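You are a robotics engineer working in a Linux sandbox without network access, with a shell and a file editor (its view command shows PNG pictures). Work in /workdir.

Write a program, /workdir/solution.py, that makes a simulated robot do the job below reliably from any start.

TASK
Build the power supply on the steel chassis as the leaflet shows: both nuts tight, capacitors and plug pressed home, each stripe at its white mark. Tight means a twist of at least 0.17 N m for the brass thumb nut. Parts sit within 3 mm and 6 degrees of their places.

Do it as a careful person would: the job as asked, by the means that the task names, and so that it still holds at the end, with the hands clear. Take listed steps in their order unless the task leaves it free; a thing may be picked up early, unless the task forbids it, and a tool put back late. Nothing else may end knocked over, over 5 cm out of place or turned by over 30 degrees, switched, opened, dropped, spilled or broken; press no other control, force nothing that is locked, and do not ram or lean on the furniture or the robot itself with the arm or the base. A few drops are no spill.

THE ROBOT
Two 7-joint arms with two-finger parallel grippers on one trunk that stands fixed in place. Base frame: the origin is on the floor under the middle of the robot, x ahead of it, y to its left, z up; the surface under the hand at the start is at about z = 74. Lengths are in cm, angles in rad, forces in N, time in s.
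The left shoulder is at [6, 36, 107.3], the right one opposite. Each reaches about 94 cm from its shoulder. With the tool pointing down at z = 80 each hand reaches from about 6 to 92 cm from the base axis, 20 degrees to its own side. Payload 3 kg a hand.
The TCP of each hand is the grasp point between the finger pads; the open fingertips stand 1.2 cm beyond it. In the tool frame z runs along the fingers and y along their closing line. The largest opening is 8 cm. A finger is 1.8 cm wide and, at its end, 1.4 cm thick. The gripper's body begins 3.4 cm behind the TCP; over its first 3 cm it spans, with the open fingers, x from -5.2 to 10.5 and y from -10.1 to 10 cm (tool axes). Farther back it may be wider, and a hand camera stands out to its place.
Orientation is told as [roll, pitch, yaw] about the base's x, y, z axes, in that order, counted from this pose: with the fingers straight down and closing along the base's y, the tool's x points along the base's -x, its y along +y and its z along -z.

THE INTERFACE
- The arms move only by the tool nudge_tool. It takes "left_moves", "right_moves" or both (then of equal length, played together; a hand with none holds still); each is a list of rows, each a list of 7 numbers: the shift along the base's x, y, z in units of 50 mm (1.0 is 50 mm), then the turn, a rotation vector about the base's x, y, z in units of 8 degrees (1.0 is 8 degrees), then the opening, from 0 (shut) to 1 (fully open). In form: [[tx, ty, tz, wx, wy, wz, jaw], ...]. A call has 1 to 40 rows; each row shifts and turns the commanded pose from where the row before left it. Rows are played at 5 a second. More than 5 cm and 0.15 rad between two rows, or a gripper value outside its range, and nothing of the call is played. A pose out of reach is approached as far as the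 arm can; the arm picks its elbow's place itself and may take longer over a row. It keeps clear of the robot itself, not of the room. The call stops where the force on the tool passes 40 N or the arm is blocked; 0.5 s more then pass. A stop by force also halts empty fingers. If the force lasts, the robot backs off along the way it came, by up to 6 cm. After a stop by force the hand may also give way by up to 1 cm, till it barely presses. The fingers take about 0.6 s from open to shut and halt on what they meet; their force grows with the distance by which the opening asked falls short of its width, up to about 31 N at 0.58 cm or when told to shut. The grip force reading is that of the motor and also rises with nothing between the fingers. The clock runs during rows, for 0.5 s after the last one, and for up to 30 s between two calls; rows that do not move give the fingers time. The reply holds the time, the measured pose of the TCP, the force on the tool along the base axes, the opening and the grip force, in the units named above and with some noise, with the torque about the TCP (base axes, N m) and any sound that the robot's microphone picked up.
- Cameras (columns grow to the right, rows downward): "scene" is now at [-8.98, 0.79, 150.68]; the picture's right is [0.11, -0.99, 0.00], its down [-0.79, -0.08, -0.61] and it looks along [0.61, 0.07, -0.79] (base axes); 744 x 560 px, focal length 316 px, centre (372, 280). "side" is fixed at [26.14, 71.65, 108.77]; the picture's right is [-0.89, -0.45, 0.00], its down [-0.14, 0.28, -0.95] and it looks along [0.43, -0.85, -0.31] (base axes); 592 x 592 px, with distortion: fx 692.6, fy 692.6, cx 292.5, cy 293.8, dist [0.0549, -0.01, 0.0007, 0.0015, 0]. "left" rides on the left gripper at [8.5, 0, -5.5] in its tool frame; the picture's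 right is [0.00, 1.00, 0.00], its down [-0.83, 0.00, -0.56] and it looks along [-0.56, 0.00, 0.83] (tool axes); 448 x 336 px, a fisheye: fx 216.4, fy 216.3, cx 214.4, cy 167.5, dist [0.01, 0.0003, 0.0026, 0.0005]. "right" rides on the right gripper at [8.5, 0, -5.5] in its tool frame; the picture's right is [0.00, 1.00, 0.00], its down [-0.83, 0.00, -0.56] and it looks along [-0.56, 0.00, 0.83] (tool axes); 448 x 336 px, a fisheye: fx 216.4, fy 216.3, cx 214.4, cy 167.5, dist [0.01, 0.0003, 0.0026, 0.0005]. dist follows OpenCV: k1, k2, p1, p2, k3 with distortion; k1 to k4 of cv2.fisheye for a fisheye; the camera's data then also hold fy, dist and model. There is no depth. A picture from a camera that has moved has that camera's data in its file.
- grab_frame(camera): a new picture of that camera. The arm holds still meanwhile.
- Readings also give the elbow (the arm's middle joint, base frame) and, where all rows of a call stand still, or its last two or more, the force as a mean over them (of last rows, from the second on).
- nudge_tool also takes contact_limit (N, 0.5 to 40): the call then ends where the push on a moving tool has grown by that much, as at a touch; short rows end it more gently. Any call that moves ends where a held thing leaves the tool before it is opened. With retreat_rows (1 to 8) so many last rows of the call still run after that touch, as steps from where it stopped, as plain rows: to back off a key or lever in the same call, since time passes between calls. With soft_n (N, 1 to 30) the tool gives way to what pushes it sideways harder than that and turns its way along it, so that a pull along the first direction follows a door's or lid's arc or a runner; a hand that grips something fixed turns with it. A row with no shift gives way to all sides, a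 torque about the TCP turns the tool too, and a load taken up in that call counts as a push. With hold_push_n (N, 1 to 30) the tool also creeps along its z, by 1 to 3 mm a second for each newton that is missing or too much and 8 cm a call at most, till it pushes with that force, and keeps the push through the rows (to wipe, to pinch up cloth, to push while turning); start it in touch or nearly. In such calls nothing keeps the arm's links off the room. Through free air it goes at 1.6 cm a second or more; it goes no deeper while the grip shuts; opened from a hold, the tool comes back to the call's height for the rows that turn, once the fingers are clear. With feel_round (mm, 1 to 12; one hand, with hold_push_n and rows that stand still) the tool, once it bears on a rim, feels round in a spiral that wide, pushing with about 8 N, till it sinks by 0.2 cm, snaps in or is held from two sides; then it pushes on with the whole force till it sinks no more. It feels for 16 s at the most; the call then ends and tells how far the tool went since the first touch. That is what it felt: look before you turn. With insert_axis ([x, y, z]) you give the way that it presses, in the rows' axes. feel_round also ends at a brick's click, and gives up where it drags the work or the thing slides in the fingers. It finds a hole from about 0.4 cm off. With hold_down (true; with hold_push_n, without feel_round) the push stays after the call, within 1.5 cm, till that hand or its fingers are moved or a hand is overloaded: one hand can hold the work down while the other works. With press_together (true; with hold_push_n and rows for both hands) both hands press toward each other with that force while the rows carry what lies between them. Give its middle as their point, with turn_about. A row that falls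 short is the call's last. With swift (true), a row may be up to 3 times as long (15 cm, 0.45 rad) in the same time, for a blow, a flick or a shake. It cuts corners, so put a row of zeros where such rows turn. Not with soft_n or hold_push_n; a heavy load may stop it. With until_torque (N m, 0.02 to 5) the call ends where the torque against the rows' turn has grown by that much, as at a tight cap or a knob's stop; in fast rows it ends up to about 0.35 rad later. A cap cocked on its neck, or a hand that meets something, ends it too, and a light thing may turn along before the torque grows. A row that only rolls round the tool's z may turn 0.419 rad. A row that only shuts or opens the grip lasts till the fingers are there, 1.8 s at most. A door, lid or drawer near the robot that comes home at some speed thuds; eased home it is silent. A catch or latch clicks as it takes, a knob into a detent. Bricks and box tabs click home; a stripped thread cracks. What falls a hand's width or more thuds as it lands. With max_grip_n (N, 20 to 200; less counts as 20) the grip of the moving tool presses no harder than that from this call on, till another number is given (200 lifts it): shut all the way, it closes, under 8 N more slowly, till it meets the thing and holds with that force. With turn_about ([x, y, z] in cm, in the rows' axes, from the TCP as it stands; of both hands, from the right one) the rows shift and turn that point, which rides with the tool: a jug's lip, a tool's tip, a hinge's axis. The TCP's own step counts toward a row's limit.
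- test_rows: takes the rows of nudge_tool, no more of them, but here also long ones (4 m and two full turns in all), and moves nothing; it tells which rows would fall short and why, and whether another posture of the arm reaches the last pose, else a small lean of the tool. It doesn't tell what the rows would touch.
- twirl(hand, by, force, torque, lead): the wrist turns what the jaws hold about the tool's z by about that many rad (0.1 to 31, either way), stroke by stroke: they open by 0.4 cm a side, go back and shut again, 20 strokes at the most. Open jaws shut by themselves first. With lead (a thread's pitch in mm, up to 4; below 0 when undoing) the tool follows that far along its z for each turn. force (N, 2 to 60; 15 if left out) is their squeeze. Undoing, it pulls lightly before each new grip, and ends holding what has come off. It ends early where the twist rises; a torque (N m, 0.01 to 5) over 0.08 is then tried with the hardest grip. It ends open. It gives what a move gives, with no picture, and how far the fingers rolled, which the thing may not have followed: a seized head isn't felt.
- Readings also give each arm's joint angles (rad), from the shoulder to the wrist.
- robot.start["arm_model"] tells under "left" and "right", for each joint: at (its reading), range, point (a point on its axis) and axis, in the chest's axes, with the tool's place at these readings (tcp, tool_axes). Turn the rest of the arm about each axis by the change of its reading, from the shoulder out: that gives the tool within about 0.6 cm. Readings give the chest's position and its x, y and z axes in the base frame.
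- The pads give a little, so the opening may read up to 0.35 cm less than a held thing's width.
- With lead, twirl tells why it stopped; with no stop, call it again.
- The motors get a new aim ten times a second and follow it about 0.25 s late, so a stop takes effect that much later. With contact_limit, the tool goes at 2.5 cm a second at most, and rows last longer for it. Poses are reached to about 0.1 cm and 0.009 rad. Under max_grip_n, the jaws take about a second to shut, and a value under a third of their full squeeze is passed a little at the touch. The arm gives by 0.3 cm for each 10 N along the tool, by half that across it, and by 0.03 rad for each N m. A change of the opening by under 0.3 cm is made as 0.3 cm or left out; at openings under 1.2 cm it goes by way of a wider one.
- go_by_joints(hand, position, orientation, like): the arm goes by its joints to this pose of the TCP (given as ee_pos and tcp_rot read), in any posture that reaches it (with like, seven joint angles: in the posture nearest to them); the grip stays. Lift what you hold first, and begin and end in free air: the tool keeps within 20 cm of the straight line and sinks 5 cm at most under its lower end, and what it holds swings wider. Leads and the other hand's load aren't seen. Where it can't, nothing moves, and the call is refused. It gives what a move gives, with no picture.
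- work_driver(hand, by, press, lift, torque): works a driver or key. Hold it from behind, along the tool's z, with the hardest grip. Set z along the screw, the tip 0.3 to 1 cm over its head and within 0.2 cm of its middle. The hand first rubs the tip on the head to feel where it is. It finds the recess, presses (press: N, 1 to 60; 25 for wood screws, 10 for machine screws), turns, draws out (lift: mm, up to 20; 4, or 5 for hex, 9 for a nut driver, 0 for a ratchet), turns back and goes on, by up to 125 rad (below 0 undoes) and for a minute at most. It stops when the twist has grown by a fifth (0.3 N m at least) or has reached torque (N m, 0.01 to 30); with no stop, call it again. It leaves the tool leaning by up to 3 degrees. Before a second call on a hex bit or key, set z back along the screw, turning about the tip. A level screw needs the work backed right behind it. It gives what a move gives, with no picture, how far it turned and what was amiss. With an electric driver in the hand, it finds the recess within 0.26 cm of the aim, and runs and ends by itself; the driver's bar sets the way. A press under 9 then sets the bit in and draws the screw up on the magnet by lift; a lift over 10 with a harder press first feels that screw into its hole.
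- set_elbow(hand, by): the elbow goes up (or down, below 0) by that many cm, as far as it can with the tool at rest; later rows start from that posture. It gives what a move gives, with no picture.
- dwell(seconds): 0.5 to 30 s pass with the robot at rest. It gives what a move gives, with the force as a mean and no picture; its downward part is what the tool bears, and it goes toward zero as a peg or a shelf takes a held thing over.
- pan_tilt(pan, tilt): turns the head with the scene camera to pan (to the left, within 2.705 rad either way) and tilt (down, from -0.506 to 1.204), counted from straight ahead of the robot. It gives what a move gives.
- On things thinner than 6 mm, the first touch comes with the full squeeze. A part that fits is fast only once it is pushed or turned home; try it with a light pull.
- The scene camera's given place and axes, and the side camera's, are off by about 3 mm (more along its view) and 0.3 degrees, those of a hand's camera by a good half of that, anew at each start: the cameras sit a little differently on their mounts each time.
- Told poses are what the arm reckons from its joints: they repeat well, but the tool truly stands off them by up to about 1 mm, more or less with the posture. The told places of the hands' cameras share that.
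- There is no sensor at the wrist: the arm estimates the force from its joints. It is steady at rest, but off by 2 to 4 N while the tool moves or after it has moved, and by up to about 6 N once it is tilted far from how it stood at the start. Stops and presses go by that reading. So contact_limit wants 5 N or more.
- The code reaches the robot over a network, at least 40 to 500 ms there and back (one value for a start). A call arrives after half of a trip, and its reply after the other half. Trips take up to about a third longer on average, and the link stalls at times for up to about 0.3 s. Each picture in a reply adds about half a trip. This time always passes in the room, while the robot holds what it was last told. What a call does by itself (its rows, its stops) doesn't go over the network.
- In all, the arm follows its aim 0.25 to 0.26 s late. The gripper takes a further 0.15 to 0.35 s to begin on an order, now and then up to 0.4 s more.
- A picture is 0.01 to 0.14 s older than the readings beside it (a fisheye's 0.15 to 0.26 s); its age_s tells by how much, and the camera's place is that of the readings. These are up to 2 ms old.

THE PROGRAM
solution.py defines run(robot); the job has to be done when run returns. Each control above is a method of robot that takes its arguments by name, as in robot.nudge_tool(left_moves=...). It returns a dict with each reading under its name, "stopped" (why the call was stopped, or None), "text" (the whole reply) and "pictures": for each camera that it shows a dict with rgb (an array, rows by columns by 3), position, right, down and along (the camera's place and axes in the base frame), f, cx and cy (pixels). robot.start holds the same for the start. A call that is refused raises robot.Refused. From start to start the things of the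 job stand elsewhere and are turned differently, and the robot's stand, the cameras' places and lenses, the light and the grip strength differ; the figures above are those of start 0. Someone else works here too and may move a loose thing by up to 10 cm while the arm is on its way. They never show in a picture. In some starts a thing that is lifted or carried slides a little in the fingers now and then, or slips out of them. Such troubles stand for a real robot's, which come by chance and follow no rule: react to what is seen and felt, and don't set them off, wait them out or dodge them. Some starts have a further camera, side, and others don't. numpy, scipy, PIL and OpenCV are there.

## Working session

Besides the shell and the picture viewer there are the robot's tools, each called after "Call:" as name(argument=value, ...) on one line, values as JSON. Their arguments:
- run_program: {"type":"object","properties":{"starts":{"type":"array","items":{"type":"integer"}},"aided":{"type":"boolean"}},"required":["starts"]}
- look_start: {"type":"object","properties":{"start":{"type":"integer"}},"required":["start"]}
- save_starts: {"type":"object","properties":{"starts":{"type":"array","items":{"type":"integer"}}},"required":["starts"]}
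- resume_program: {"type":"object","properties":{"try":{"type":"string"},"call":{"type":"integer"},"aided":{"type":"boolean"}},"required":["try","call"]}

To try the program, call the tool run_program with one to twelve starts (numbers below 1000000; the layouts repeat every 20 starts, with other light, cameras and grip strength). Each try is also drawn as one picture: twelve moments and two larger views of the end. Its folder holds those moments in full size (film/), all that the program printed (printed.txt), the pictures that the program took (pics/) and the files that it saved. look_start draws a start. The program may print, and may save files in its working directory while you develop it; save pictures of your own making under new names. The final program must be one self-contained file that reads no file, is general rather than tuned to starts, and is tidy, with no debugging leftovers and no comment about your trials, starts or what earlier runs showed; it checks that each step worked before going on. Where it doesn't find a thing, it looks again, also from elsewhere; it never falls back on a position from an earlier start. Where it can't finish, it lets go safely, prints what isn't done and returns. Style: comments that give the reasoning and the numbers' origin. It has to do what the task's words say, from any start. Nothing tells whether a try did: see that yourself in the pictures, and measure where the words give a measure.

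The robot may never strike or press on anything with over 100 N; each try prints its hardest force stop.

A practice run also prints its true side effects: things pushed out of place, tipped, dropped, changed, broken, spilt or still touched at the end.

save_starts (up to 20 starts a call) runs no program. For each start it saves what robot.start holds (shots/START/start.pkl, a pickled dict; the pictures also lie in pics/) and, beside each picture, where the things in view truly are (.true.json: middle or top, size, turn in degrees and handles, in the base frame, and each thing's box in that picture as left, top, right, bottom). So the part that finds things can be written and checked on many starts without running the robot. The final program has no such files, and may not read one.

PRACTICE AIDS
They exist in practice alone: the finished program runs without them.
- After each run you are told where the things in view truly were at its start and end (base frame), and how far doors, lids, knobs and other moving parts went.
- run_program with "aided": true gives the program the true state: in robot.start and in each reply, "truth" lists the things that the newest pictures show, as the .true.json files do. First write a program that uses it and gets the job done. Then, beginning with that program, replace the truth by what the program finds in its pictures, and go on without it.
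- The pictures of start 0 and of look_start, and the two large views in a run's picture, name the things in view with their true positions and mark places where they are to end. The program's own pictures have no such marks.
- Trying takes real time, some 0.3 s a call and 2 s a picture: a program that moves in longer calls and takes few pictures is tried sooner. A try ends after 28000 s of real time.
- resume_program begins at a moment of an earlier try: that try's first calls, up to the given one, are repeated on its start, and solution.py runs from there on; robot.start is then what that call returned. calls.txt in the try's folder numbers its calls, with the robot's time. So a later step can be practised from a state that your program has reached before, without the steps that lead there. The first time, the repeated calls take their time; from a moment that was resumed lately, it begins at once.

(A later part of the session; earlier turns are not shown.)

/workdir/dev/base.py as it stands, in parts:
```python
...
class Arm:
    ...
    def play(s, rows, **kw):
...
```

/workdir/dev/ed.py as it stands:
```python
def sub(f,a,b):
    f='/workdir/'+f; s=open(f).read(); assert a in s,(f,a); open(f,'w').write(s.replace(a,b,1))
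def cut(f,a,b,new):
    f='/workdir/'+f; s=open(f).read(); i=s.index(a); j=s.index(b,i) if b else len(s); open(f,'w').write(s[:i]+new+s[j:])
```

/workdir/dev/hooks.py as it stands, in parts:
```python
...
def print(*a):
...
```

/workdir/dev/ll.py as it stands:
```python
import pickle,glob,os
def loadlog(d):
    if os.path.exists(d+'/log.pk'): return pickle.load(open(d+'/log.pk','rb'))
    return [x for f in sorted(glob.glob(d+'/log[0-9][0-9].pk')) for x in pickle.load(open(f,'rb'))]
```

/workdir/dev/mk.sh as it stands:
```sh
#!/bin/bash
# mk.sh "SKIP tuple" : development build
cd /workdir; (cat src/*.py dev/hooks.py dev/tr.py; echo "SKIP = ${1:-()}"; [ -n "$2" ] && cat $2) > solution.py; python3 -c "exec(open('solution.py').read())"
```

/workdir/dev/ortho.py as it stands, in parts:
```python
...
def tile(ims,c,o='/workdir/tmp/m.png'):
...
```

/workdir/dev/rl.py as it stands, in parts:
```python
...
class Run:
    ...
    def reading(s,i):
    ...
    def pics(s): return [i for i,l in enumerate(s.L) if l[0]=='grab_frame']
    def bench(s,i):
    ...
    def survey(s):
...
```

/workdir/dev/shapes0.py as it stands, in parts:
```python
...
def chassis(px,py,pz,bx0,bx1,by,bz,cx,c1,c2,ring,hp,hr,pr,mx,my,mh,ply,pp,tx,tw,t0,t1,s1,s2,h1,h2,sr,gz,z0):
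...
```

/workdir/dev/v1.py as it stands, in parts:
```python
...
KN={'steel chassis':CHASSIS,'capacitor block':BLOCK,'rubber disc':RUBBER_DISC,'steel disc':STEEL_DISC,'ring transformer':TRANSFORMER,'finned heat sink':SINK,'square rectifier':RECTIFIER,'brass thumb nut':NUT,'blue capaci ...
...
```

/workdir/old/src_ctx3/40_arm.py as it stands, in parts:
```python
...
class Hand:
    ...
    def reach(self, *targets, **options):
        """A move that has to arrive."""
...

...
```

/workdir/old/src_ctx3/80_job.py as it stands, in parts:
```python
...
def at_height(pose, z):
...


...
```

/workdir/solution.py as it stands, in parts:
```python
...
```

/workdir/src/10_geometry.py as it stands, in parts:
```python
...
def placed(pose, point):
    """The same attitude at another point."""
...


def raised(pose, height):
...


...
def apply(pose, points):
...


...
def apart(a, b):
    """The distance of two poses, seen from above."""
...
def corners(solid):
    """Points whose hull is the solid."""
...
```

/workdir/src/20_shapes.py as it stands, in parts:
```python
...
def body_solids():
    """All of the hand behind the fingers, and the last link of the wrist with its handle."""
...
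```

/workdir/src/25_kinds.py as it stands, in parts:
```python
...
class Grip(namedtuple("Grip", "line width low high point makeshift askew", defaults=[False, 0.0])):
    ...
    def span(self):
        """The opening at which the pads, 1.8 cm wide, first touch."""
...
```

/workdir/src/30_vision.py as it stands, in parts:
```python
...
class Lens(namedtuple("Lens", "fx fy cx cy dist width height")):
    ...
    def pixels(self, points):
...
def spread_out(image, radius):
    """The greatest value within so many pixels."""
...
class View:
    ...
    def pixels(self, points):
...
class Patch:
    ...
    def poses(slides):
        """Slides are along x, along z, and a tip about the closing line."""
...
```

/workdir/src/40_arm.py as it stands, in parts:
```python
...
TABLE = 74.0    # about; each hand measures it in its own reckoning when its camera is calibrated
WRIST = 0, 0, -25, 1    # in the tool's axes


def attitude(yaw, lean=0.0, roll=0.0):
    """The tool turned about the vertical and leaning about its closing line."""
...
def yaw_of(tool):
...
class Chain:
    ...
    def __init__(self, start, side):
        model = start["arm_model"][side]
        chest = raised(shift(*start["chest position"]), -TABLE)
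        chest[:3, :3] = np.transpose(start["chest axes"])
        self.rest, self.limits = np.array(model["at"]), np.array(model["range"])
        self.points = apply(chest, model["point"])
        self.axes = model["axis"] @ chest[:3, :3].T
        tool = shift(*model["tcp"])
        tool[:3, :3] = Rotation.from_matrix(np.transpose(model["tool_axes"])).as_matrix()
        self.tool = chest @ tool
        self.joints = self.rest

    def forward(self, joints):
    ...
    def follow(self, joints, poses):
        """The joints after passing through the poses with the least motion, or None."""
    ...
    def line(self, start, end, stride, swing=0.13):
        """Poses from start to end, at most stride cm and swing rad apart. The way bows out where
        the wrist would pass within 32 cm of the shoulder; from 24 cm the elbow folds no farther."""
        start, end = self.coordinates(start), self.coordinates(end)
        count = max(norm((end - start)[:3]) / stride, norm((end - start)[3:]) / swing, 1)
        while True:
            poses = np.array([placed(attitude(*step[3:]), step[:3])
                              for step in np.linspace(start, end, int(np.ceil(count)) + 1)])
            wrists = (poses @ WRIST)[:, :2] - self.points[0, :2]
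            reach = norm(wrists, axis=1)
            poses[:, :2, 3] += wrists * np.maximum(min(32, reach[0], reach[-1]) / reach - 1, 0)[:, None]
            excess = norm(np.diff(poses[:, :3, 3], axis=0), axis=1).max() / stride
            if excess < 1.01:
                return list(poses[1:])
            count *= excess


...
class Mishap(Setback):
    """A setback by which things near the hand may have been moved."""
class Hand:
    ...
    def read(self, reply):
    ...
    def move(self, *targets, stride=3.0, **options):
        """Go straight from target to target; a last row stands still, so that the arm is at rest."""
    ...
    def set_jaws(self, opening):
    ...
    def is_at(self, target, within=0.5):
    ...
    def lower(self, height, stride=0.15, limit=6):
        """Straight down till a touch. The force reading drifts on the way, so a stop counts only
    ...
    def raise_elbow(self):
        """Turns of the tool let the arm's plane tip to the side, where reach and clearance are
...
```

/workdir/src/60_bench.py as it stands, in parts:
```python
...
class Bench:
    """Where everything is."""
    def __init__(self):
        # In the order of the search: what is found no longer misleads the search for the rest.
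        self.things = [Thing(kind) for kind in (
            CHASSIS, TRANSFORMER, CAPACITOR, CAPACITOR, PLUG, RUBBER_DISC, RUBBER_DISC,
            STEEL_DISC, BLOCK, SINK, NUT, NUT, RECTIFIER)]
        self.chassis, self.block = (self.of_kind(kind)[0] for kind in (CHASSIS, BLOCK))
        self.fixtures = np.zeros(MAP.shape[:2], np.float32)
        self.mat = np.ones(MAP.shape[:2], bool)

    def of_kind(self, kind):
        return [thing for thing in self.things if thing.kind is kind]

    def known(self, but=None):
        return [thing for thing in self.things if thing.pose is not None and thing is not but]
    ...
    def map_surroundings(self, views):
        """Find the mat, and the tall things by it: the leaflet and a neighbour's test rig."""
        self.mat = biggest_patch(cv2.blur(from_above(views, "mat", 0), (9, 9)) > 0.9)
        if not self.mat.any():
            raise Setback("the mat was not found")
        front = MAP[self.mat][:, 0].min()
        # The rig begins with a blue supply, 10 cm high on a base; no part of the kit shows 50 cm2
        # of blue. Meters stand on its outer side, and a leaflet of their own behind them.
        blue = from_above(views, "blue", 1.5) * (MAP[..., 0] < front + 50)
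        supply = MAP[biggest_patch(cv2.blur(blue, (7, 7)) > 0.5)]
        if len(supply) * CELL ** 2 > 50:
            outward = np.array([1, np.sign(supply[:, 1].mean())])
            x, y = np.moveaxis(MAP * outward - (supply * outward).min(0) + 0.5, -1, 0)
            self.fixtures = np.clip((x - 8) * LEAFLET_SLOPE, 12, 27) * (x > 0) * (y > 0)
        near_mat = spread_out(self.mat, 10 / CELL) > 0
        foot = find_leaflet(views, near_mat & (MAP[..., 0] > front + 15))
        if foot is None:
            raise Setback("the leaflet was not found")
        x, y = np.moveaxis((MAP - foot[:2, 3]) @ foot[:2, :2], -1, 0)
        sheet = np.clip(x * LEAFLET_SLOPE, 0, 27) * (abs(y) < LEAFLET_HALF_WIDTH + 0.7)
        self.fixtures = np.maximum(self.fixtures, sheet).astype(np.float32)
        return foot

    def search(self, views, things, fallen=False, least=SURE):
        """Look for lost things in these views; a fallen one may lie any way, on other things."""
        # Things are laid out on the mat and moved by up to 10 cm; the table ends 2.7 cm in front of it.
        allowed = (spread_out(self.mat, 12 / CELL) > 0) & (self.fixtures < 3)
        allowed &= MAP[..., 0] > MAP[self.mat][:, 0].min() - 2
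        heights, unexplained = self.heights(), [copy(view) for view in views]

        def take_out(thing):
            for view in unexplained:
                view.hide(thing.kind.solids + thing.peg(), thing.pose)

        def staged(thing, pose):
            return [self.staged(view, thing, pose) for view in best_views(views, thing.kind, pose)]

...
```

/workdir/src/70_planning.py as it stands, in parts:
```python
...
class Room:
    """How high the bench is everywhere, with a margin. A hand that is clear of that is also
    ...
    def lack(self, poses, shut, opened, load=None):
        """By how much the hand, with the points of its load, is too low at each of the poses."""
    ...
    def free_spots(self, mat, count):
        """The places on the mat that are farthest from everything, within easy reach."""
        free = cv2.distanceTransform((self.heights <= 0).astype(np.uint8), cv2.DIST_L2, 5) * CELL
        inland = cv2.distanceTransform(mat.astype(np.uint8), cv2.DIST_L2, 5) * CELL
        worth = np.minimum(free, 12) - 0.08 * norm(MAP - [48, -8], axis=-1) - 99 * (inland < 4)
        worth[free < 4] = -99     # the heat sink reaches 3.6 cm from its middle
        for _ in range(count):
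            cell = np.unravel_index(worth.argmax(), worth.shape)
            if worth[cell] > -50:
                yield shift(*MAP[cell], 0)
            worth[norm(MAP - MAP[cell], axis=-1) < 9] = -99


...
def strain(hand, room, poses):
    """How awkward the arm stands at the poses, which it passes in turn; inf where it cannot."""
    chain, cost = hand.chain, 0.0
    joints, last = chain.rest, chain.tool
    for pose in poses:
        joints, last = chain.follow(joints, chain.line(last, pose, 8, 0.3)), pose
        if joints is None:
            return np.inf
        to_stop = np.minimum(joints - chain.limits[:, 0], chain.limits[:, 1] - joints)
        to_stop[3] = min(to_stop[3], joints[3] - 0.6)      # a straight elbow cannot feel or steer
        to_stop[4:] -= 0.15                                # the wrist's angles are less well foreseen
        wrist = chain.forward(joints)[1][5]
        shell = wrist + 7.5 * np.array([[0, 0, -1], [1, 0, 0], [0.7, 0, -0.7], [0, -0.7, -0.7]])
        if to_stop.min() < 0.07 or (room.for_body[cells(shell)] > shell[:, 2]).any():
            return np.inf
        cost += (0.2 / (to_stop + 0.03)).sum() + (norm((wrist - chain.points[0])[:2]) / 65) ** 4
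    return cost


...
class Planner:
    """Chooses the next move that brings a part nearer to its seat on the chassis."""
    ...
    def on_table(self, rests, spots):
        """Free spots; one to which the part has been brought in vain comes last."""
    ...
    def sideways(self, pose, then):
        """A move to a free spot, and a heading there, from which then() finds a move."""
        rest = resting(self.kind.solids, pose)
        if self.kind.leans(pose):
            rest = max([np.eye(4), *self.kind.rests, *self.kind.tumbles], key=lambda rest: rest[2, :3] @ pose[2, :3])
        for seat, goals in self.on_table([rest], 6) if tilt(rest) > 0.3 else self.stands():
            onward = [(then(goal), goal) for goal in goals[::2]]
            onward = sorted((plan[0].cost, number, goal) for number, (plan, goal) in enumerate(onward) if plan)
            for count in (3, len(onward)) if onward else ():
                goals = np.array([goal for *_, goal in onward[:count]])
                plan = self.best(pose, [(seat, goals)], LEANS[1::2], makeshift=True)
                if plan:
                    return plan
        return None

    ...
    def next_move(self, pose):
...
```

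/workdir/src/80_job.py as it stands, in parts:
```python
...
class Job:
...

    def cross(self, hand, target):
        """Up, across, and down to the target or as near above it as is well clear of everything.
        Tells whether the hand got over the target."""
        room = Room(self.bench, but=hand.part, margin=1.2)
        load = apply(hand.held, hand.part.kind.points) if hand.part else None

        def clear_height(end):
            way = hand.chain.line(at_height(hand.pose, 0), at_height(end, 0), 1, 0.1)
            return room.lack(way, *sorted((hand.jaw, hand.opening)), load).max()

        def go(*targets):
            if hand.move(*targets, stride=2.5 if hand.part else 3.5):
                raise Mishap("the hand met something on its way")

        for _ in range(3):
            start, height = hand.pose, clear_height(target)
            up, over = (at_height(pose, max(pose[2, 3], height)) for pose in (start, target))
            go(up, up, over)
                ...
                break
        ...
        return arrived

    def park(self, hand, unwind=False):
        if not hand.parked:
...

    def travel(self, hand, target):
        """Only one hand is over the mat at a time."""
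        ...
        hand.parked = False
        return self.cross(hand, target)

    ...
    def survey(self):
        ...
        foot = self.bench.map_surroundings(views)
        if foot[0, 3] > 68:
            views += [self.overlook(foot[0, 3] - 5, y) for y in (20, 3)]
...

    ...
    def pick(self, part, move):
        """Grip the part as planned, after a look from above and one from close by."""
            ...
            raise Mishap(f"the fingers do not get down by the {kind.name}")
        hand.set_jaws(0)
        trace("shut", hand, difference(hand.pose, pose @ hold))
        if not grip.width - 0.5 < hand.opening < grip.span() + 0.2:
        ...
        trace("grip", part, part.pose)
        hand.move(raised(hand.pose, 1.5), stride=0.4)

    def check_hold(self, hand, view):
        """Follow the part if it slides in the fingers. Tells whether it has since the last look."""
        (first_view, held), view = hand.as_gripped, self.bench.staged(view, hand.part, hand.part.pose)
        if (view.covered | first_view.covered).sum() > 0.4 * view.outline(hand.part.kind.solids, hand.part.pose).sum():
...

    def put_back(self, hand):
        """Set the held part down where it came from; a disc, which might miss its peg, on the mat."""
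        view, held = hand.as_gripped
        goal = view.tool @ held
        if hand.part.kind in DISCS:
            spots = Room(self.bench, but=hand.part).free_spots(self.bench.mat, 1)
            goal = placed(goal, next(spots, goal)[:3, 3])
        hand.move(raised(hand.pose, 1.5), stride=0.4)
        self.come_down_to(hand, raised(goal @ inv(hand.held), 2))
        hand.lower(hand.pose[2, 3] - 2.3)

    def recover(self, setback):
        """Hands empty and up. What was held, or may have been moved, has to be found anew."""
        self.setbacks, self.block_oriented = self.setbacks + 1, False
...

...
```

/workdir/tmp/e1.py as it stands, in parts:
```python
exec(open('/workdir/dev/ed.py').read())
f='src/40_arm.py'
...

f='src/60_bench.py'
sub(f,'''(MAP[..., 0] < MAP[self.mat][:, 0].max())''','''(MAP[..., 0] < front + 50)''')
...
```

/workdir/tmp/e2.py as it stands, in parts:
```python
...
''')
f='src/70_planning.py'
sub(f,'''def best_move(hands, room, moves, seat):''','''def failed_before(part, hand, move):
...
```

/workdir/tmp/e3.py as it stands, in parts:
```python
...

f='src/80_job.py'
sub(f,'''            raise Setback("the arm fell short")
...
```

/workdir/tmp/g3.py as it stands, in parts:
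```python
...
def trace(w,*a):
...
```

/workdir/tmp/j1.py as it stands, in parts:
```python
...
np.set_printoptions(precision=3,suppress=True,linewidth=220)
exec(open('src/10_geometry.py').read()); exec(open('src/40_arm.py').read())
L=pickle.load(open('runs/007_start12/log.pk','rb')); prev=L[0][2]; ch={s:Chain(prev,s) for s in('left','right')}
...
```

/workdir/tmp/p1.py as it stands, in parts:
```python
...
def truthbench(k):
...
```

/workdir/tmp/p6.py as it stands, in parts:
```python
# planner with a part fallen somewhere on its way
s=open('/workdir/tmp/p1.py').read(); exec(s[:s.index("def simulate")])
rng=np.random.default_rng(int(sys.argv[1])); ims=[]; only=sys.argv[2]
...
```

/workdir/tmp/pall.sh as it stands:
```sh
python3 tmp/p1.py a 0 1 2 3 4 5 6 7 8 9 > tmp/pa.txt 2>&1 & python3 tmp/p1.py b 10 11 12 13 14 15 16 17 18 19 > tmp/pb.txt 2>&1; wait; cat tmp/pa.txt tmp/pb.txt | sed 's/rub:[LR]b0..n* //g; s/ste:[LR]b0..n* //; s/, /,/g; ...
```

Call:
resume_program(try="023_start79", call=162, aided=true)

```text
start 79: the program ran to its end; ended at 712 s after 257 calls; force stops 0; side effects: none; picture: runs/027_start79/film.png
truly, at the start (base frame, cm): steel chassis middle [51.9, 7.7, 77.1], turned 104.0 degrees; rubber disc middle [37.8, 26.0, 76.3], turned 92.0 degrees; rubber disc middle [44.8, 26.3, 76.3], turned 92.0 degrees; steel disc middle [51.8, 26.6, 76.3], turned 92.0 degrees; ring transformer middle [38.7, 36.0, 75.5], turned -125.0 degrees; finned heat sink middle [32.6, 13.9, 75.0], turned -54.0 degrees; square rectifier middle [34.8, -15.8, 74.9], turned 3.0 degrees; brass thumb nut middle [37.9, -6.5, 75.2], turned 104.0 degrees; brass thumb nut middle [31.7, -6.0, 75.2], turned -90.0 degrees; blue capacitor middle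 [65.6, -24.4, 75.5], turned 57.0 degrees; blue capacitor middle [57.8, -25.2, 75.5], turned 29.0 degrees; orange terminal plug middle [40.1, 2.1, 74.7], turned -13.0 degrees; peg board middle [44.8, 26.3, 75.3], turned -88.0 degrees; capacitor block middle [49.3, -15.5, 74.7], turned -90.0 degrees; leaflet middle [72.8, 5.8, 87.3], turned -92.0 degrees; brown mailer right inner wall middle [42.5, 47.1, 74.1], turned to 0.0 degrees (shut 90.0, open 0.0)
truly, at the end (base frame, cm): steel chassis middle [51.9, 7.7, 77.1], turned 104.0 degrees; rubber disc middle [37.8, 26.1, 76.3], turned 110.0 degrees; rubber disc middle [53.8, 0.6, 75.7], turned 62.0 degrees; steel disc middle [51.8, 26.6, 76.3], turned 92.0 degrees; ring transformer middle [53.8, 0.5, 77.4], turned -170.0 degrees; finned heat sink middle [32.6, 13.9, 75.0], turned -54.0 degrees; square rectifier middle [34.8, -15.8, 74.9], turned 3.0 degrees; brass thumb nut middle [37.9, -6.5, 75.2], turned 104.0 degrees; brass thumb nut middle [31.7, -6.0, 75.2], turned -90.0 degrees; blue capacitor middle [65.6, -24.4, 75.5], turned 57.0 degrees; blue capacitor middle [57.8, -25.2, 75.5], turned 29.0 degrees; orange terminal plug middle [40.1, 2.1, 74.7], turned -13.0 degrees; peg board middle [44.9, 26.4, 75.3], turned -88.0 degrees; brown mailer right inner wall middle [42.5, 47.1, 74.1], turned to 0.0 degrees (shut 90.0, open 0.0); brown mailer right wall top middle [42.5, 51.0, 74.1], turned to 0.0 degrees (shut 90.0, open 0.0); red banana lead middle [38.5, -50.2, 74.3]
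truly, parts that move: brown mailer right inner wall turns from 90 (shut) to 0 (open) degrees: 0 at the start, 0 to 0 on the way, 0 at the end; brown mailer right wall top turns from 90 (shut) to 0 (open) degrees: 0 at the start, 0 to 0 on the way, 0 at the end

-- -0.4 20: 5.1 93; 5.1 93; 5.08 94; 5.1 94; 5.1 94; 5.1 95; 5.1 95; 5.1 95; 5.08 95; 5.1 96; 5.1 96; 5.1 97; 5.1 97; 5.1 97; 5.1 97; 5.1 98; 
-- 0 20: 5.1 99; 5.1 99; 5.1 101; 5.1 101; 5.1 102; 5.1 102; 5.1 103; 5.1 103; 5.1 103; 5.1 103; 5.1 103; 5.1 103; 5.1 103; 5.1 104; 5.1 105; 5.1 105; 
-- -0.4 200: 5.08 105; 5.08 105; 5.08 105; 5.08 105; 5.08 106; 5.08 106; 5.08 106; 5.08 106; 5.08 106; 5.08 106; 5.08 106; 5.08 107; 5.08 107; 5.08 107; 5.08 108; 5.08 108; 
-- 0 200: 5.1 108; 5.1 108; 5.1 109; 5.1 109; 5.1 109; 5.1 109; 5.1 108; 5.1 109; 5.1 109; 5.1 109; 5.1 109; 5.1 109; 5.1 109; 5.1 110; 5.1 110; 5.1 110;
```

```bash
cd /workdir && cat > tmp/h3.py <<'E'
exec(open('/workdir/dev/rl.py').read())
for f in sorted(glob.glob('/workdir/runs/02[13]*/out.txt')):
    t=open(f).read()
    if not re.search('is not where it was|has moved',t): continue
    R=Run(os.path.dirname(f)); last=None
    mv=[(int(m[1]),m[2]) for m in re.finditer(r'#(\d+) move ===== (.{8})',t)]
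    print(f[14:-8],[(re.findall(r'#(\d+)',t[:m.start()])[-1],m[0]) for m in re.finditer(r'Setback: .*(not where|has moved)',t)])
    seen=[]
    for i,l in enumerate(R.L):
        r=R.reading(i)
        for T in l[2].get('truth') or []:
            if T['name'] not in KN: continue
            c=np.array(T['centre']); prev=[(norm(c-p),j,p) for n,p,j in seen if n==T['name']]
            d=min(norm(c-r[s+'_ee_pos']) for s in('left','right'))
            if prev and i>90 and min(prev,key=lambda x:x[0])[0]>2.5 and d>4 and min(r['left_width'],r['right_width'])>1: print('   ',i,T['name'],c,'hand',d.round(0),[m for m in mv if m[0]<=i][-1:],r['left_ee_pos'],r['right_ee_pos'])
            if not prev or min(p[0] for p in prev)>.5: seen.append((T['name'],c,i))
E
python3 tmp/h3.py; grep -c -E "is not where it was|has moved" runs/019*/out.txt
```

```text
021_start34 [('532', 'Setback: the capacitor has moved'), ('552', 'Setback: the capacitor has moved')]
    139 rubber disc [51.8 -7.2 75.7] hand 4.0 [(100, 'rubber d')] [51.97, -7.06, 79.98] [31.01, -60.03, 99.11]
021_start36 [('131', 'Setback: the transformer is not where')]
    129 ring transformer [42.6 32.8 75.5] hand 15.0 [(125, 'transfor')] [42.21, 19.35, 82.63] [30.99, -59.97, 98.93]
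    159 ring transformer [56.9  5.  77.9] hand 8.0 [(142, 'transfor')] [60.44, -0.5, 83.04] [30.99, -59.98, 98.93]
021_start41 [('479', 'Setback: the rectifier is not where')]
023_start60 [('579', 'Setback: the capacitor is not where')]
    576 blue capacitor [ 76.  -28.2  75.5] hand 8.0 [(569, 'capacito')] [31.05, 60.07, 98.95] [69.24, -26.45, 79.52]
runs/019_start40/out.txt:1
runs/019_start42/out.txt:1
runs/019_start43/out.txt:1
runs/019_start44/out.txt:2
runs/019_start48/out.txt:1
runs/019_start51/out.txt:5
runs/019_start55/out.txt:2
runs/019_start57/out.txt:8
runs/019_start58/out.txt:1
runs/019_start59/out.txt:5
```

```bash
cd /workdir && cat > tmp/h4.py <<'E'
exec(open('/workdir/dev/rl.py').read())
ims=[]
for d in ('023_start37','023_start62','023_start31','023_start60'):
    R=Run('/workdir/runs/'+d); sv=R.survey(); b=Bench(); foot=b.map_surroundings(sv); f=MAP[b.mat][:,0].min()
    print(d,f,MAP[b.mat][:,0].max(),foot[:2,3])
    v=sv[0]; im=v.rgb[...,::-1].astype(np.uint8).copy()
    for dx,c in((56.5,(0,0,255)),):
        for u,w in v.pixels(np.array([[f+dx,y,0] for y in range(-50,-5,3)],float)).astype(int): cv2.circle(im,(u,w),1,c,-1)
    ims.append(cv2.resize(im[::-1,::-1][40:160,130:350],None,fx=1.5,fy=1.5))
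tile(ims,4,'tmp/m.png')
E
python3 tmp/h4.py
```

```text
023_start37 28.25 81.5 [62.5  2.5]
023_start62 33.25 72.75 [66.5   6.25]
023_start31 38.25 82.75 [75.5  5. ]
023_start60 43.25 85.75 [78.    6.25]
```

View /workdir/tmp/m.png

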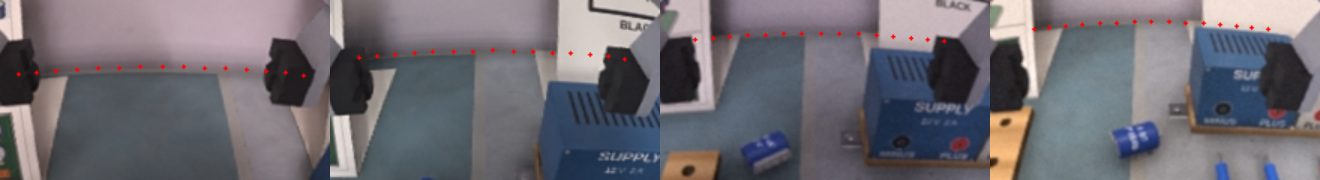

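```bash
cd /workdir && python3 - <<'E'
exec(open('dev/ed.py').read())
# bench
sub('src/60_bench.py','''        self.mat = np.ones(MAP.shape[:2], bool)
''','''        self.mat = np.ones(MAP.shape[:2], bool)

    def table_edge(self):
        """The x of the table's front, which is 3.3 cm before what is found of the mat."""
        return MAP[self.mat][:, 0].min() - 3.3
''')
sub('src/60_bench.py','''        front = MAP[self.mat][:, 0].min()
''','')
sub('src/60_bench.py','(MAP[..., 0] < front + 50)','(MAP[..., 0] < self.table_edge() + 53)')
sub('src/60_bench.py','(MAP[..., 0] > front + 15)','(MAP[..., 0] > self.table_edge() + 18)')
sub('src/60_bench.py','''        # Things are laid out on the mat and moved by up to 10 cm; the table ends 2.7 cm in front of it.
        allowed = (spread_out(self.mat, 12 / CELL) > 0) & (self.fixtures < 3)
        allowed &= MAP[..., 0] > MAP[self.mat][:, 0].min() - 2
''','''        # Things are laid out on the mat or just off it, and may be moved by up to 10 cm.
        allowed = (spread_out(self.mat, 14 / CELL) > 0) & (self.fixtures < 3) & (MAP[..., 0] > self.table_edge() - 1)
''')
# arm
sub('src/40_arm.py','''WRIST = 0, 0, -25, 1    # in the tool's axes
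''','''TABLE_DEPTH = 60        # from its front to the wall
WRIST = 0, 0, -25, 1    # in the tool's axes
HULL = np.vstack([corners(solid) for solid in body_solids()])
''')
sub('src/40_arm.py','''        self.joints = self.rest
''','''        self.joints, self.wall = self.rest, np.inf
''')
sub('src/40_arm.py','''        """Poses from start to end, at most stride cm and swing rad apart. The way bows out where
        the wrist would pass within 32 cm of the shoulder; from 24 cm the elbow folds no farther."""
''','''        """Poses from start to end, at most stride cm and swing rad apart. The way bows out where
        the wrist would pass within 32 cm of the shoulder, for from 24 cm the elbow folds no farther;
        and it keeps the hand 3 cm off the wall, even if it then ends short."""
''')
sub('src/40_arm.py','''            excess = norm(np.diff(''','''            overshoot = poses[:, 0, 3] + (poses[:, 0, :3] @ HULL.T).max(1) + 3 - self.wall
            poses[:, 0, 3] -= np.maximum(overshoot - max(overshoot[0], 0), 0)
            excess = norm(np.diff(''')
sub('src/70_planning.py','''        joints, last = chain.follow(joints, chain.line(last, pose, 8, 0.3)), pose
        if joints is None:
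''','''        way = chain.line(last, pose, 8, 0.3)
        joints, last = chain.follow(joints, way), pose
        if joints is None or apart(way[-1], pose) > 0.01:
''')
sub('src/70_planning.py','''        """The places on the mat that are farthest from everything, within easy reach."""''','''        """The places on the mat that are farthest from everything, within easy reach, and rather
        not by the table's front, over which a part might roll."""''')
sub('src/70_planning.py','''        worth[free < 4] = -99 ''','''        worth -= 0.3 * np.maximum(MAP[mat][:, 0].min() + 10 - MAP[..., 0], 0)
        worth[free < 4] = -99 ''')
cut('src/80_job.py','    def cross(self','    def park(','''    def cross(self, hand, target, margin=1.2):
        """Up, across, and down to the target or as near above it as is clear of everything by the
        margin. Tells whether the hand got over the target."""
        room = Room(self.bench, but=hand.part, margin=margin)
        load = apply(hand.held, hand.part.kind.points) if hand.part else None

        def clear_heights(way):
            return room.lack(way, *sorted((hand.jaw, hand.opening)), load)

        def go(*targets):
            if hand.move(*targets, stride=1.5 if hand.part else 3.5):
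                raise Mishap("the hand met something on its way")

        for _ in range(3):
            start = hand.pose
            way = [at_height(start, 0), *hand.chain.line(at_height(start, 0), at_height(target, 0), 1, 0.1)]
            heights = clear_heights(way)
            if hand.part:
                # A load goes low and slowly, lest it bounce or roll far if it slips out. It climbs
                # at 45 degrees, and is up a step early because the arm cuts corners.
                steps = abs(np.subtract.outer(*[np.arange(len(way))] * 2))
                heights[[0, -1]] = np.maximum(heights[[0, -1]], (start[2, 3], target[2, 3]))
                way = [at_height(*stop) for stop in zip(way, (heights - np.maximum(steps - 1, 0)).max(1))]
            else:
                way = [at_height(end, max(end[2, 3], heights.max())) for end in (start, target)]
            go(way[0], *way)
            over = at_height(target, way[-1][2, 3])
            if not hand.raise_elbow() and (hand.is_at(over) or hand.is_at(start)):
                break
        arrived, height = hand.is_at(over), max(*clear_heights(at_height(hand.pose, 0)), target[2, 3])
        if height < hand.pose[2, 3] - 1:
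            go(at_height(hand.pose, height))
        return arrived

''')
sub('src/80_job.py','''    def travel(self, hand, target):''','''    def travel(self, hand, target, **options):''')
sub('src/80_job.py','''        return self.cross(hand, target)''','''        return self.cross(hand, target, **options)''')
sub('src/80_job.py','''        if foot[0, 3] > 68:''','''        self.left.chain.wall = self.right.chain.wall = self.bench.table_edge() + TABLE_DEPTH
        if foot[0, 3] > 68:''')
sub('src/80_job.py','''        hand.set_jaws(0)
        trace("shut"''','''        hand.set_jaws(grip.span() + 0.1)     # pads that meet a part at full speed can tip it
        hand.set_jaws(0)
        trace("shut"''')
sub('src/80_job.py','''        hand.move(raised(hand.pose, 1.5), stride=0.4)

    def check_hold''','''        hand.move(raised(hand.pose, 1.5), stride=0.4)
        if hand.opening < grip.width - 0.5:
            raise Mishap(f"the {kind.name} has tipped in the fingers")

    def check_hold''')
cut('src/80_job.py','    def put_back(','    def recover(','''    def put_back(self, hand):
        """Set the held part down where it came from, minding that it may hang lower than is known.
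        A disc, which might miss its peg, goes on the mat; aslant, so that it cannot stay on edge."""
        view, held = hand.as_gripped
        tool = view.tool @ held @ inv(hand.held)
        if hand.part.kind in DISCS:
            spot = next(Room(self.bench, but=hand.part).free_spots(self.bench.mat, 1), tool)
            tool = placed(attitude(yaw_of(tool), 0.15, 0.15), spot[:3, 3] + [0, 0, 1.5])
        hand.move(raised(hand.pose, 1.5), stride=0.4)
        self.travel(hand, tool, margin=3)
        hand.lower(tool[2, 3] - 0.3)

''')
E
grep -n "steps\b" src/80_job.py | head -20; sed -n '/def simulate/,$p' tmp/p1.py | head -40; grep -n "def truthbench" -A16 tmp/p1.py
```

```text
39:                steps = abs(np.subtract.outer(*[np.arange(len(way))] * 2))
41:                way = [at_height(*stop) for stop in zip(way, (heights - np.maximum(steps - 1, 0)).max(1))]
138:        def misses(steps):
139:            mount, place = stepped(hand.mount, steps[:6]), stepped(chassis.pose, steps[6:])
141:            rows = [steps[:3] / 0.3, steps[3:6] / 0.003, steps[9:11] / 0.001]
387:    # ---- the steps
493:        todo, things = steps(self.bench.chassis), self.bench.things
def simulate(b,hands):
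    out=[]
    S=steps(b.chassis); pre=[(t,S[-1 if t.kind is PLUG else -2]) for t in b.things if tilt(t.pose)>1]; pre.sort(key=lambda p:p[0].pose[0,3])
    for part,(kind,seat) in [(None,x) for x in S[:8]]+pre+[(None,x) for x in S[8:]]:
        prep=part is not None
        part=part or min([t for t in b.of_kind(kind) if t.seat is None],key=lambda t:tilt(t.pose)); o=kind.name[:3]+':'
        for i in range(5):
            if prep and tilt(part.pose)<.3: break
            pl=Planner(b,hands,part,seat).next_move(part.pose)
            if not pl: o+='FAIL'; break
            m,s=pl; place=m.place; H=inv(place)@m.goal
            for h in hands: h.parked=h is not m.hand
            le=[round(lean_and_roll(x)[0]/DEG) for x in (m.pick,place)]
            o+=m.hand.side[0].upper()+(s.way[0] if s is not seat else '')+(f'{le}' if any(le) else '')+(f"g{kind.grips.index(m.grip)}" if m.grip.makeshift else "")+(f'b{m.grip.bite(H):.1f}' if m.grip.bite(H)<.55 else '')+('n' if m.gap<.5 else '')
            part.pose=m.goal
            if s is seat: break
        if not prep: part.seat=seat.pose; part.pose=b.chassis.pose@seat.pose
        if len(o)>5: out.append(o)
    return out
if __name__=='__main__':
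  ims=[]
  for k in map(int,sys.argv[2:]):
    b,hands,foot,T=truthbench(k); ims.append(hmap(b)); t0=time.time()
    print(k,*simulate(b,hands),round(time.time()-t0))
  tile(ims,5,f'tmp/m{sys.argv[1]}.png')
3:def truthbench(k):
4-    s=pickle.load(open(f'shots/{k}/start.pkl','rb')); r=R(); r.start=s; T={}
5-    for f in glob.glob(f'shots/{k}/pics/*.true.json'):
6-        for t in json.load(open(f))['things']: T[t['name'],tuple(t['centre'])]=t
7-    b=Bench()
8-    for t in T.values():
9-        if t['name'] in KN: [x for x in b.lost() if x.kind is KN[t['name']]][0].pose=tpose(t)
10-    b.map_peg_board()
11-    # mat, leaflet, supply from the scene picture
12-    p=s['pictures']['scene']; P=np.dstack([MAP,np.full(MAP.shape[:2],74.)])-p['position']; c=P@np.array([p['right'],p['down'],p['along']]).T
13-    im=cv2.remap(blurred(p['rgb'].astype(np.float32),.5),(p['cx']+p['f']*c[...,0]/c[...,2]).astype(np.float32),(p['cy']+p['f']*c[...,1]/c[...,2]).astype(np.float32),1)+1
14-    w=np.median(im[cells(apply(b.chassis.pose,[[-11,y,0] for y in np.arange(-3,3,.3)]))],0); im/=w; sm=blurred(im,1.5); rg=sm[...,0]/sm[...,1]; bg=sm[...,2]/sm[...,1]
15-    maps={'mat':(rg<.92)&(rg>.72)&(bg>.92)&(bg<1.2),'blue':(bg>1.2)&(rg<.9),'light':np.log(im[...,1])*1.5,'grey':(abs(rg-1)<.1)}
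16-    globals()['from_above']=lambda v,c,z: maps[c].astype(np.float32)
17-    fx=b.fixtures; foot=b.map_surroundings([]); b.fixtures=np.maximum(b.fixtures,fx)
18-    hands=[Hand(r,'left'),Hand(r,'right')]
19-    for h in hands: h.parked=True
```

```bash
cd /workdir && python3 - <<'E'
exec(open('dev/ed.py').read())
cut('src/80_job.py','        def go(*targets):','    def park(','''        def go(way):
            if hand.play(hand.chain.line(hand.pose, way[0], 1.5 if hand.part else 3.5) + way + way[-1:]):
                raise Mishap("the hand met something on its way")

        for _ in range(3):
            start = hand.pose
            way = [at_height(start, 0), *hand.chain.line(at_height(start, 0), at_height(target, 0), 1, 0.1)]
            heights = clear_heights(way)
            if hand.part:
                # A load goes low and slowly, lest it bounce or roll far if it slips out. It climbs
                # at 45 degrees, and is up a row early because the arm cuts corners.
                heights[[0, -1]] = np.maximum(heights[[0, -1]], (start[2, 3], target[2, 3]))
                rows = np.arange(len(way))
                way = [at_height(way[row], (heights - np.maximum(abs(rows - row) - 1, 0)).max()) for row in rows]
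            else:
                up, over = (at_height(end, max(end[2, 3], heights.max())) for end in (start, target))
                way = [up, *hand.chain.line(up, over, 3.5)]
            go(way)
            over = at_height(target, way[-1][2, 3])
            if not hand.raise_elbow() and (hand.is_at(over) or hand.is_at(start)):
                break
        arrived, height = hand.is_at(over), max(*clear_heights(at_height(hand.pose, 0)), target[2, 3])
        if height < hand.pose[2, 3] - 1:
            go([at_height(hand.pose, height)])
        return arrived

''')
sub('tmp/p1.py','for h in hands: h.parked=True','for h in hands: h.parked=True; h.chain.wall=b.table_edge()+60')
E
timeout 570 bash tmp/pall.sh
```

```text
0 rec:Llg7L cap:RlRs+ cap:Rl[20,20]Rs+b0.4 8
1 plu:Rlg2b0.5Ls+b0.5 cap:RlRs+ 6
2 plu:Ls- cap:RlRs+ cap:Rlg1Rs+ 7
3 plu:LlLs- cap:Rl[20,20]g1Rs+ 6
4 plu:Ll[10,10]Ls- cap:Rl[30,30]Rs+ 6
5 cap:RlRs+ cap:RlRs+ 8
6 plu:Ls+b0.5 4
7 cap:Rs+ cap:RlRs+ 5
8 plu:FAIL plu:FAIL 5
9 plu:Ls- cap:RlRs+ cap:Rl[30,30]Rs+ 8
10 plu:Rlg2b0.5Ls+b0.5 cap:RlRs+ 6
11 plu:Rlg2b0.5Ls+b0.5 cap:RlRs+ cap:RlRs+ 8
12 plu:RlLs+b0.5 cap:Rlg1Ls+ 6
13 plu:RlLs- cap:Rl[10,10]g1Rs+ 6
14 cap:RlRs+ cap:Rl[10,10]Rs+ 8
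15 plu:Ls- cap:RlLs+ cap:Rlg1Rs+ 8
16 plu:Ls+b0.5 4
17 plu:Ls- cap:RlRs+ cap:RlRs+ 10
18 cap:Rl[20,20]Rs+ cap:Rl[-10,-10]Rs+ 7
19 plu:Llg2b0.5Ls- cap:Rlg1Rs+ cap:Rlg6Rs+ 8
```

```bash
cd /workdir && grep "===== plug" runs/023_start68/out.txt | cut -c1-170; cat > tmp/p7.py <<'E'
s=open('/workdir/tmp/p1.py').read(); exec(s[:s.index("def simulate")])
b,hands,foot,T=truthbench(8); S=steps(b.chassis); print(b.table_edge(),hands[0].chain.wall,MAP[b.mat].min(0),MAP[b.mat].max(0))
for kind,seat in S[:8]:
    part=[t for t in b.of_kind(kind) if t.seat is None][0]; part.seat=seat.pose; part.pose=b.chassis.pose@seat.pose
part=b.of_kind(PLUG)[0]; P=Planner(b,hands,part,S[-1][1])
print([s[:2,3] for s in P.room.free_spots(b.mat,6)])
for w in (hands[0].chain.wall,np.inf):
    for h in hands: h.chain.wall=w
    pl=P.next_move(part.pose); print(w,pl and (pl[0].hand.side,pl[0].pick[:3,3],pl[0].place[:3,3],pl[1].way))
E
python3 tmp/p7.py
```

```text
#470 move ===== plug right lay grip 2 gap 0.80 bite 0.48 cost 4.33 [51.84 -6.45 2.04 1.60 -.00 .00] [32.60 -9.75 2.04 1.60 -.00 .00]
#499 move ===== plug left stand grip 0 gap 0.80 bite 0.60 cost 7.76 [33.30 -9.63 1.97 -3.13 -.61 .00] [38.43 -20.97 2.97 -2.98 .96 .00]
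#668 move ===== plug left press grip 0 gap 0.80 bite 0.90 cost 2.90 [39.94 -20.42 2.74 -2.98 -.00 .00] [49.91 16.15 3.74 -.07 -.00 .00]
24.95 84.95 [ 28.25 -25.25] [82.5  34.25]
[array([56.25, -8.  ]), array([ 40., -10.]), array([57.25,  1.  ]), array([ 60.75, -21.5 ]), array([57.5, 10. ]), array([32.  , -5.75])]
84.95 None
inf None
```

```bash
cd /workdir && python3 - <<'E'
exec(open('dev/ed.py').read())
sub('src/70_planning.py','self.on_table([rest], 6)','self.on_table([rest], 20)')
sub('src/70_planning.py','axis=-1) < 9] = -99','axis=-1) < 7] = -99')
sub('tmp/p1.py',"(s.way[0] if s is not seat else '')","(s.way[0] if s is not seat else '')+(f'{m.goal[0,3]-b.table_edge():.0f}' if s.way=='lay' else '')")
E
timeout 570 bash tmp/pall.sh
```

```text
0 rec:Ll7g7L cap:Rl9Rs+ cap:Rl9[20,20]Rs+b0.4 9
1 plu:Rl8g2b0.5Ls+b0.5 cap:Rl9Rs+ 6
2 plu:Ls- cap:Rl9Rs+ cap:Rl9g1Rs+ 8
3 plu:Ll8Ls- cap:Rl6[20,20]g1Rs+ 6
4 plu:Ll9[10,10]Ls- cap:Rl11[30,30]Rs+ 6
5 cap:Rl8Rs+ cap:Rl22g1Rs- 7
6 plu:Ls+b0.5 4
7 cap:Rs+ cap:Rl7Rs+ 6
8 plu:Rl6g2b0.5Ls- 5
9 plu:Ls- cap:Rl8Rs+ cap:Rl6[30,30]Rs+ 9
10 plu:Rl9g2b0.5Ls+b0.5 cap:Rl10Rs+ 7
11 plu:Rl8g2b0.5Ls+b0.5 cap:Rl9Rs+ cap:Rl8Rs+ 9
12 plu:Rl10Ls+b0.5 cap:Rl10g1Ls+ 6
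13 plu:Rl8Ls- cap:Rl6[10,10]g1Rs+ 6
14 cap:Rl13Rs+ cap:Rl12[10,10]Rs+ 8
15 plu:Ls- cap:Rl8Ls+ cap:Rl9g1Rs+ 8
16 plu:Ls+b0.5 4
17 plu:Ls- cap:Rl8Rs+ cap:Rl8Rs+ 13
18 cap:Rl8[20,20]Rs+ cap:Rl9[-10,-10]Rs+ 8
19 plu:Ll11g2b0.5Ls- cap:Rl11g1Rs+ cap:Rl11g6Rs+ 8
```

```bash
cd /workdir && cat > tmp/h5.py <<'E'
exec(open('/workdir/dev/rl.py').read())
SC=[]
def trace(w,*a):
    if w=='search': SC.append(round(max([s.score for s in a[1]],default=0),2))
for d in sys.argv[1:]:
    R=Run(d); sv=[R.view(i) for i in R.pics() if i<=int(re.search(r'#(\d+) search',open(d+'/out.txt').read())[1])]; b=Bench(); b.map_surroundings(sv); SC.clear(); b.search(sv,b.things); T=R.bench(80)
    e=[min(apart(t.pose,u.pose) for u in T.of_kind(t.kind) if u.pose is not None) if t.pose is not None else 99 for t in b.things]
    print(d[-7:],round(max(e),2),min(SC),b.things[np.argmin(SC)].kind.name,end=' | ',flush=True)
E
(python3 tmp/h5.py runs/021_* > tmp/a.txt 2>&1 & python3 tmp/h5.py runs/023_* > tmp/b.txt 2>&1; wait); cat tmp/a.txt tmp/b.txt; dev/mk.sh; df -h . | tail -1; du -sh runs
```

```text
start25 0.15 0.96 capacitor | start26 0.13 0.92 wooden block | start27 0.13 0.95 rectifier | start29 0.12 1.02 heat sink | start30 0.12 1.04 heat sink | start32 0.09 0.94 heat sink | start33 0.12 1.12 rubber disc | start34 0.19 0.76 rectifier | start36 0.2 0.93 heat sink | start41 0.24 0.96 capacitor | start31 0.15 0.94 rectifier | start35 0.1 1.03 capacitor | start37 0.23 0.8 capacitor | start38 0.12 0.85 capacitor | start60 0.24 0.97 thumb nut | start62 0.07 1.06 rectifier | start63 0.09 1.02 heat sink | start68 0.08 0.91 transformer | start79 0.18 1.02 heat sink | start84 0.14 0.94 rectifier | /dev/vda        252G  4.4G   77G   6% /
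2.9G	runs
```

```bash
cd /workdir && ls && cat dev/mk.sh && wc -l src/*.py && grep -n "trace(\|skip(" src/*.py
```

```text
dev
old
pics
runs
shots
solution.py
src
start0
tmp
#!/bin/bash
# mk.sh "SKIP tuple" : development build
cd /workdir; (cat src/*.py dev/hooks.py dev/tr.py; echo "SKIP = ${1:-()}"; [ -n "$2" ] && cat $2) > solution.py; python3 -c "exec(open('solution.py').read())"
   131 src/10_geometry.py
   120 src/20_shapes.py
   123 src/25_kinds.py
   342 src/30_vision.py
   246 src/40_arm.py
   251 src/50_finding.py
   194 src/60_bench.py
   282 src/70_planning.py
   510 src/80_job.py
  2199 total
src/40_arm.py:230:        trace("wring", idle, np.array(twists))
src/60_bench.py:123:            trace("search", thing, found)
src/60_bench.py:175:        trace("base", base, found.pose, found.share, difference(found.pose, guess))
src/60_bench.py:193:        trace("part", part, pose, found.overlap, overlap(kind, pose, views[-1:])[0], found.score, difference(pose, guesses[0]))
src/80_job.py:58:                trace("UNWIND", hand, hand.chain.joints)
src/80_job.py:153:        trace("cal", hand, solution.x[:6], pose[2, 3], solution.cost, len(shots))
src/80_job.py:174:        trace("block", *[np.array([f.share, f.gain]) for both in fits for f in both])
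src/80_job.py:206:        trace("shut", hand, difference(hand.pose, pose @ hold))
src/80_job.py:212:        trace("grip", part, part.pose)
src/80_job.py:226:        trace("SLID" if found > unmoved + 0.08 else "hold", hand.part, hand.pose @ held, found, unmoved, *[change][:int(change.any())])
src/80_job.py:243:                trace("lack", lack)
src/80_job.py:258:        trace("felt", hand, inv(hand.pose[:3, :3]) @ difference(hand.pose, seated)[:3])
src/80_job.py:284:        trace("nut on", hand, hand.pose[2, 3] - tip)
src/80_job.py:294:        trace("pins on", hand, hand.pose[2, 3] - seated[2, 3])
src/80_job.py:313:        trace("move", part, move, seat)
src/80_job.py:328:            trace("AGAIN", hand)
src/80_job.py:332:        trace("down", hand, inv(hand.pose[:3, :3]) @ difference(hand.pose, seated)[:3])
src/80_job.py:365:        trace("twirl", hand, hand.pose[2, 3] - pose[2, 3])
src/80_job.py:376:        trace("top", hand, hand.pose[2, 3] - home[2, 3])
src/80_job.py:379:        trace("top", hand, hand.pose[2, 3] - home[2, 3])
src/80_job.py:408:            trace("SHOVE", part, part.pose, move.pick[:3, 3], move.place[:3, 3])
src/80_job.py:427:        if norm(miss[:3, 3]) < 1.5: trace("seated?", miss[:3, 3], askew / DEG)
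src/80_job.py:502:            going = skip(11 - len(todo)) or self.persist(partial(self.install, kind, seat), things)
```

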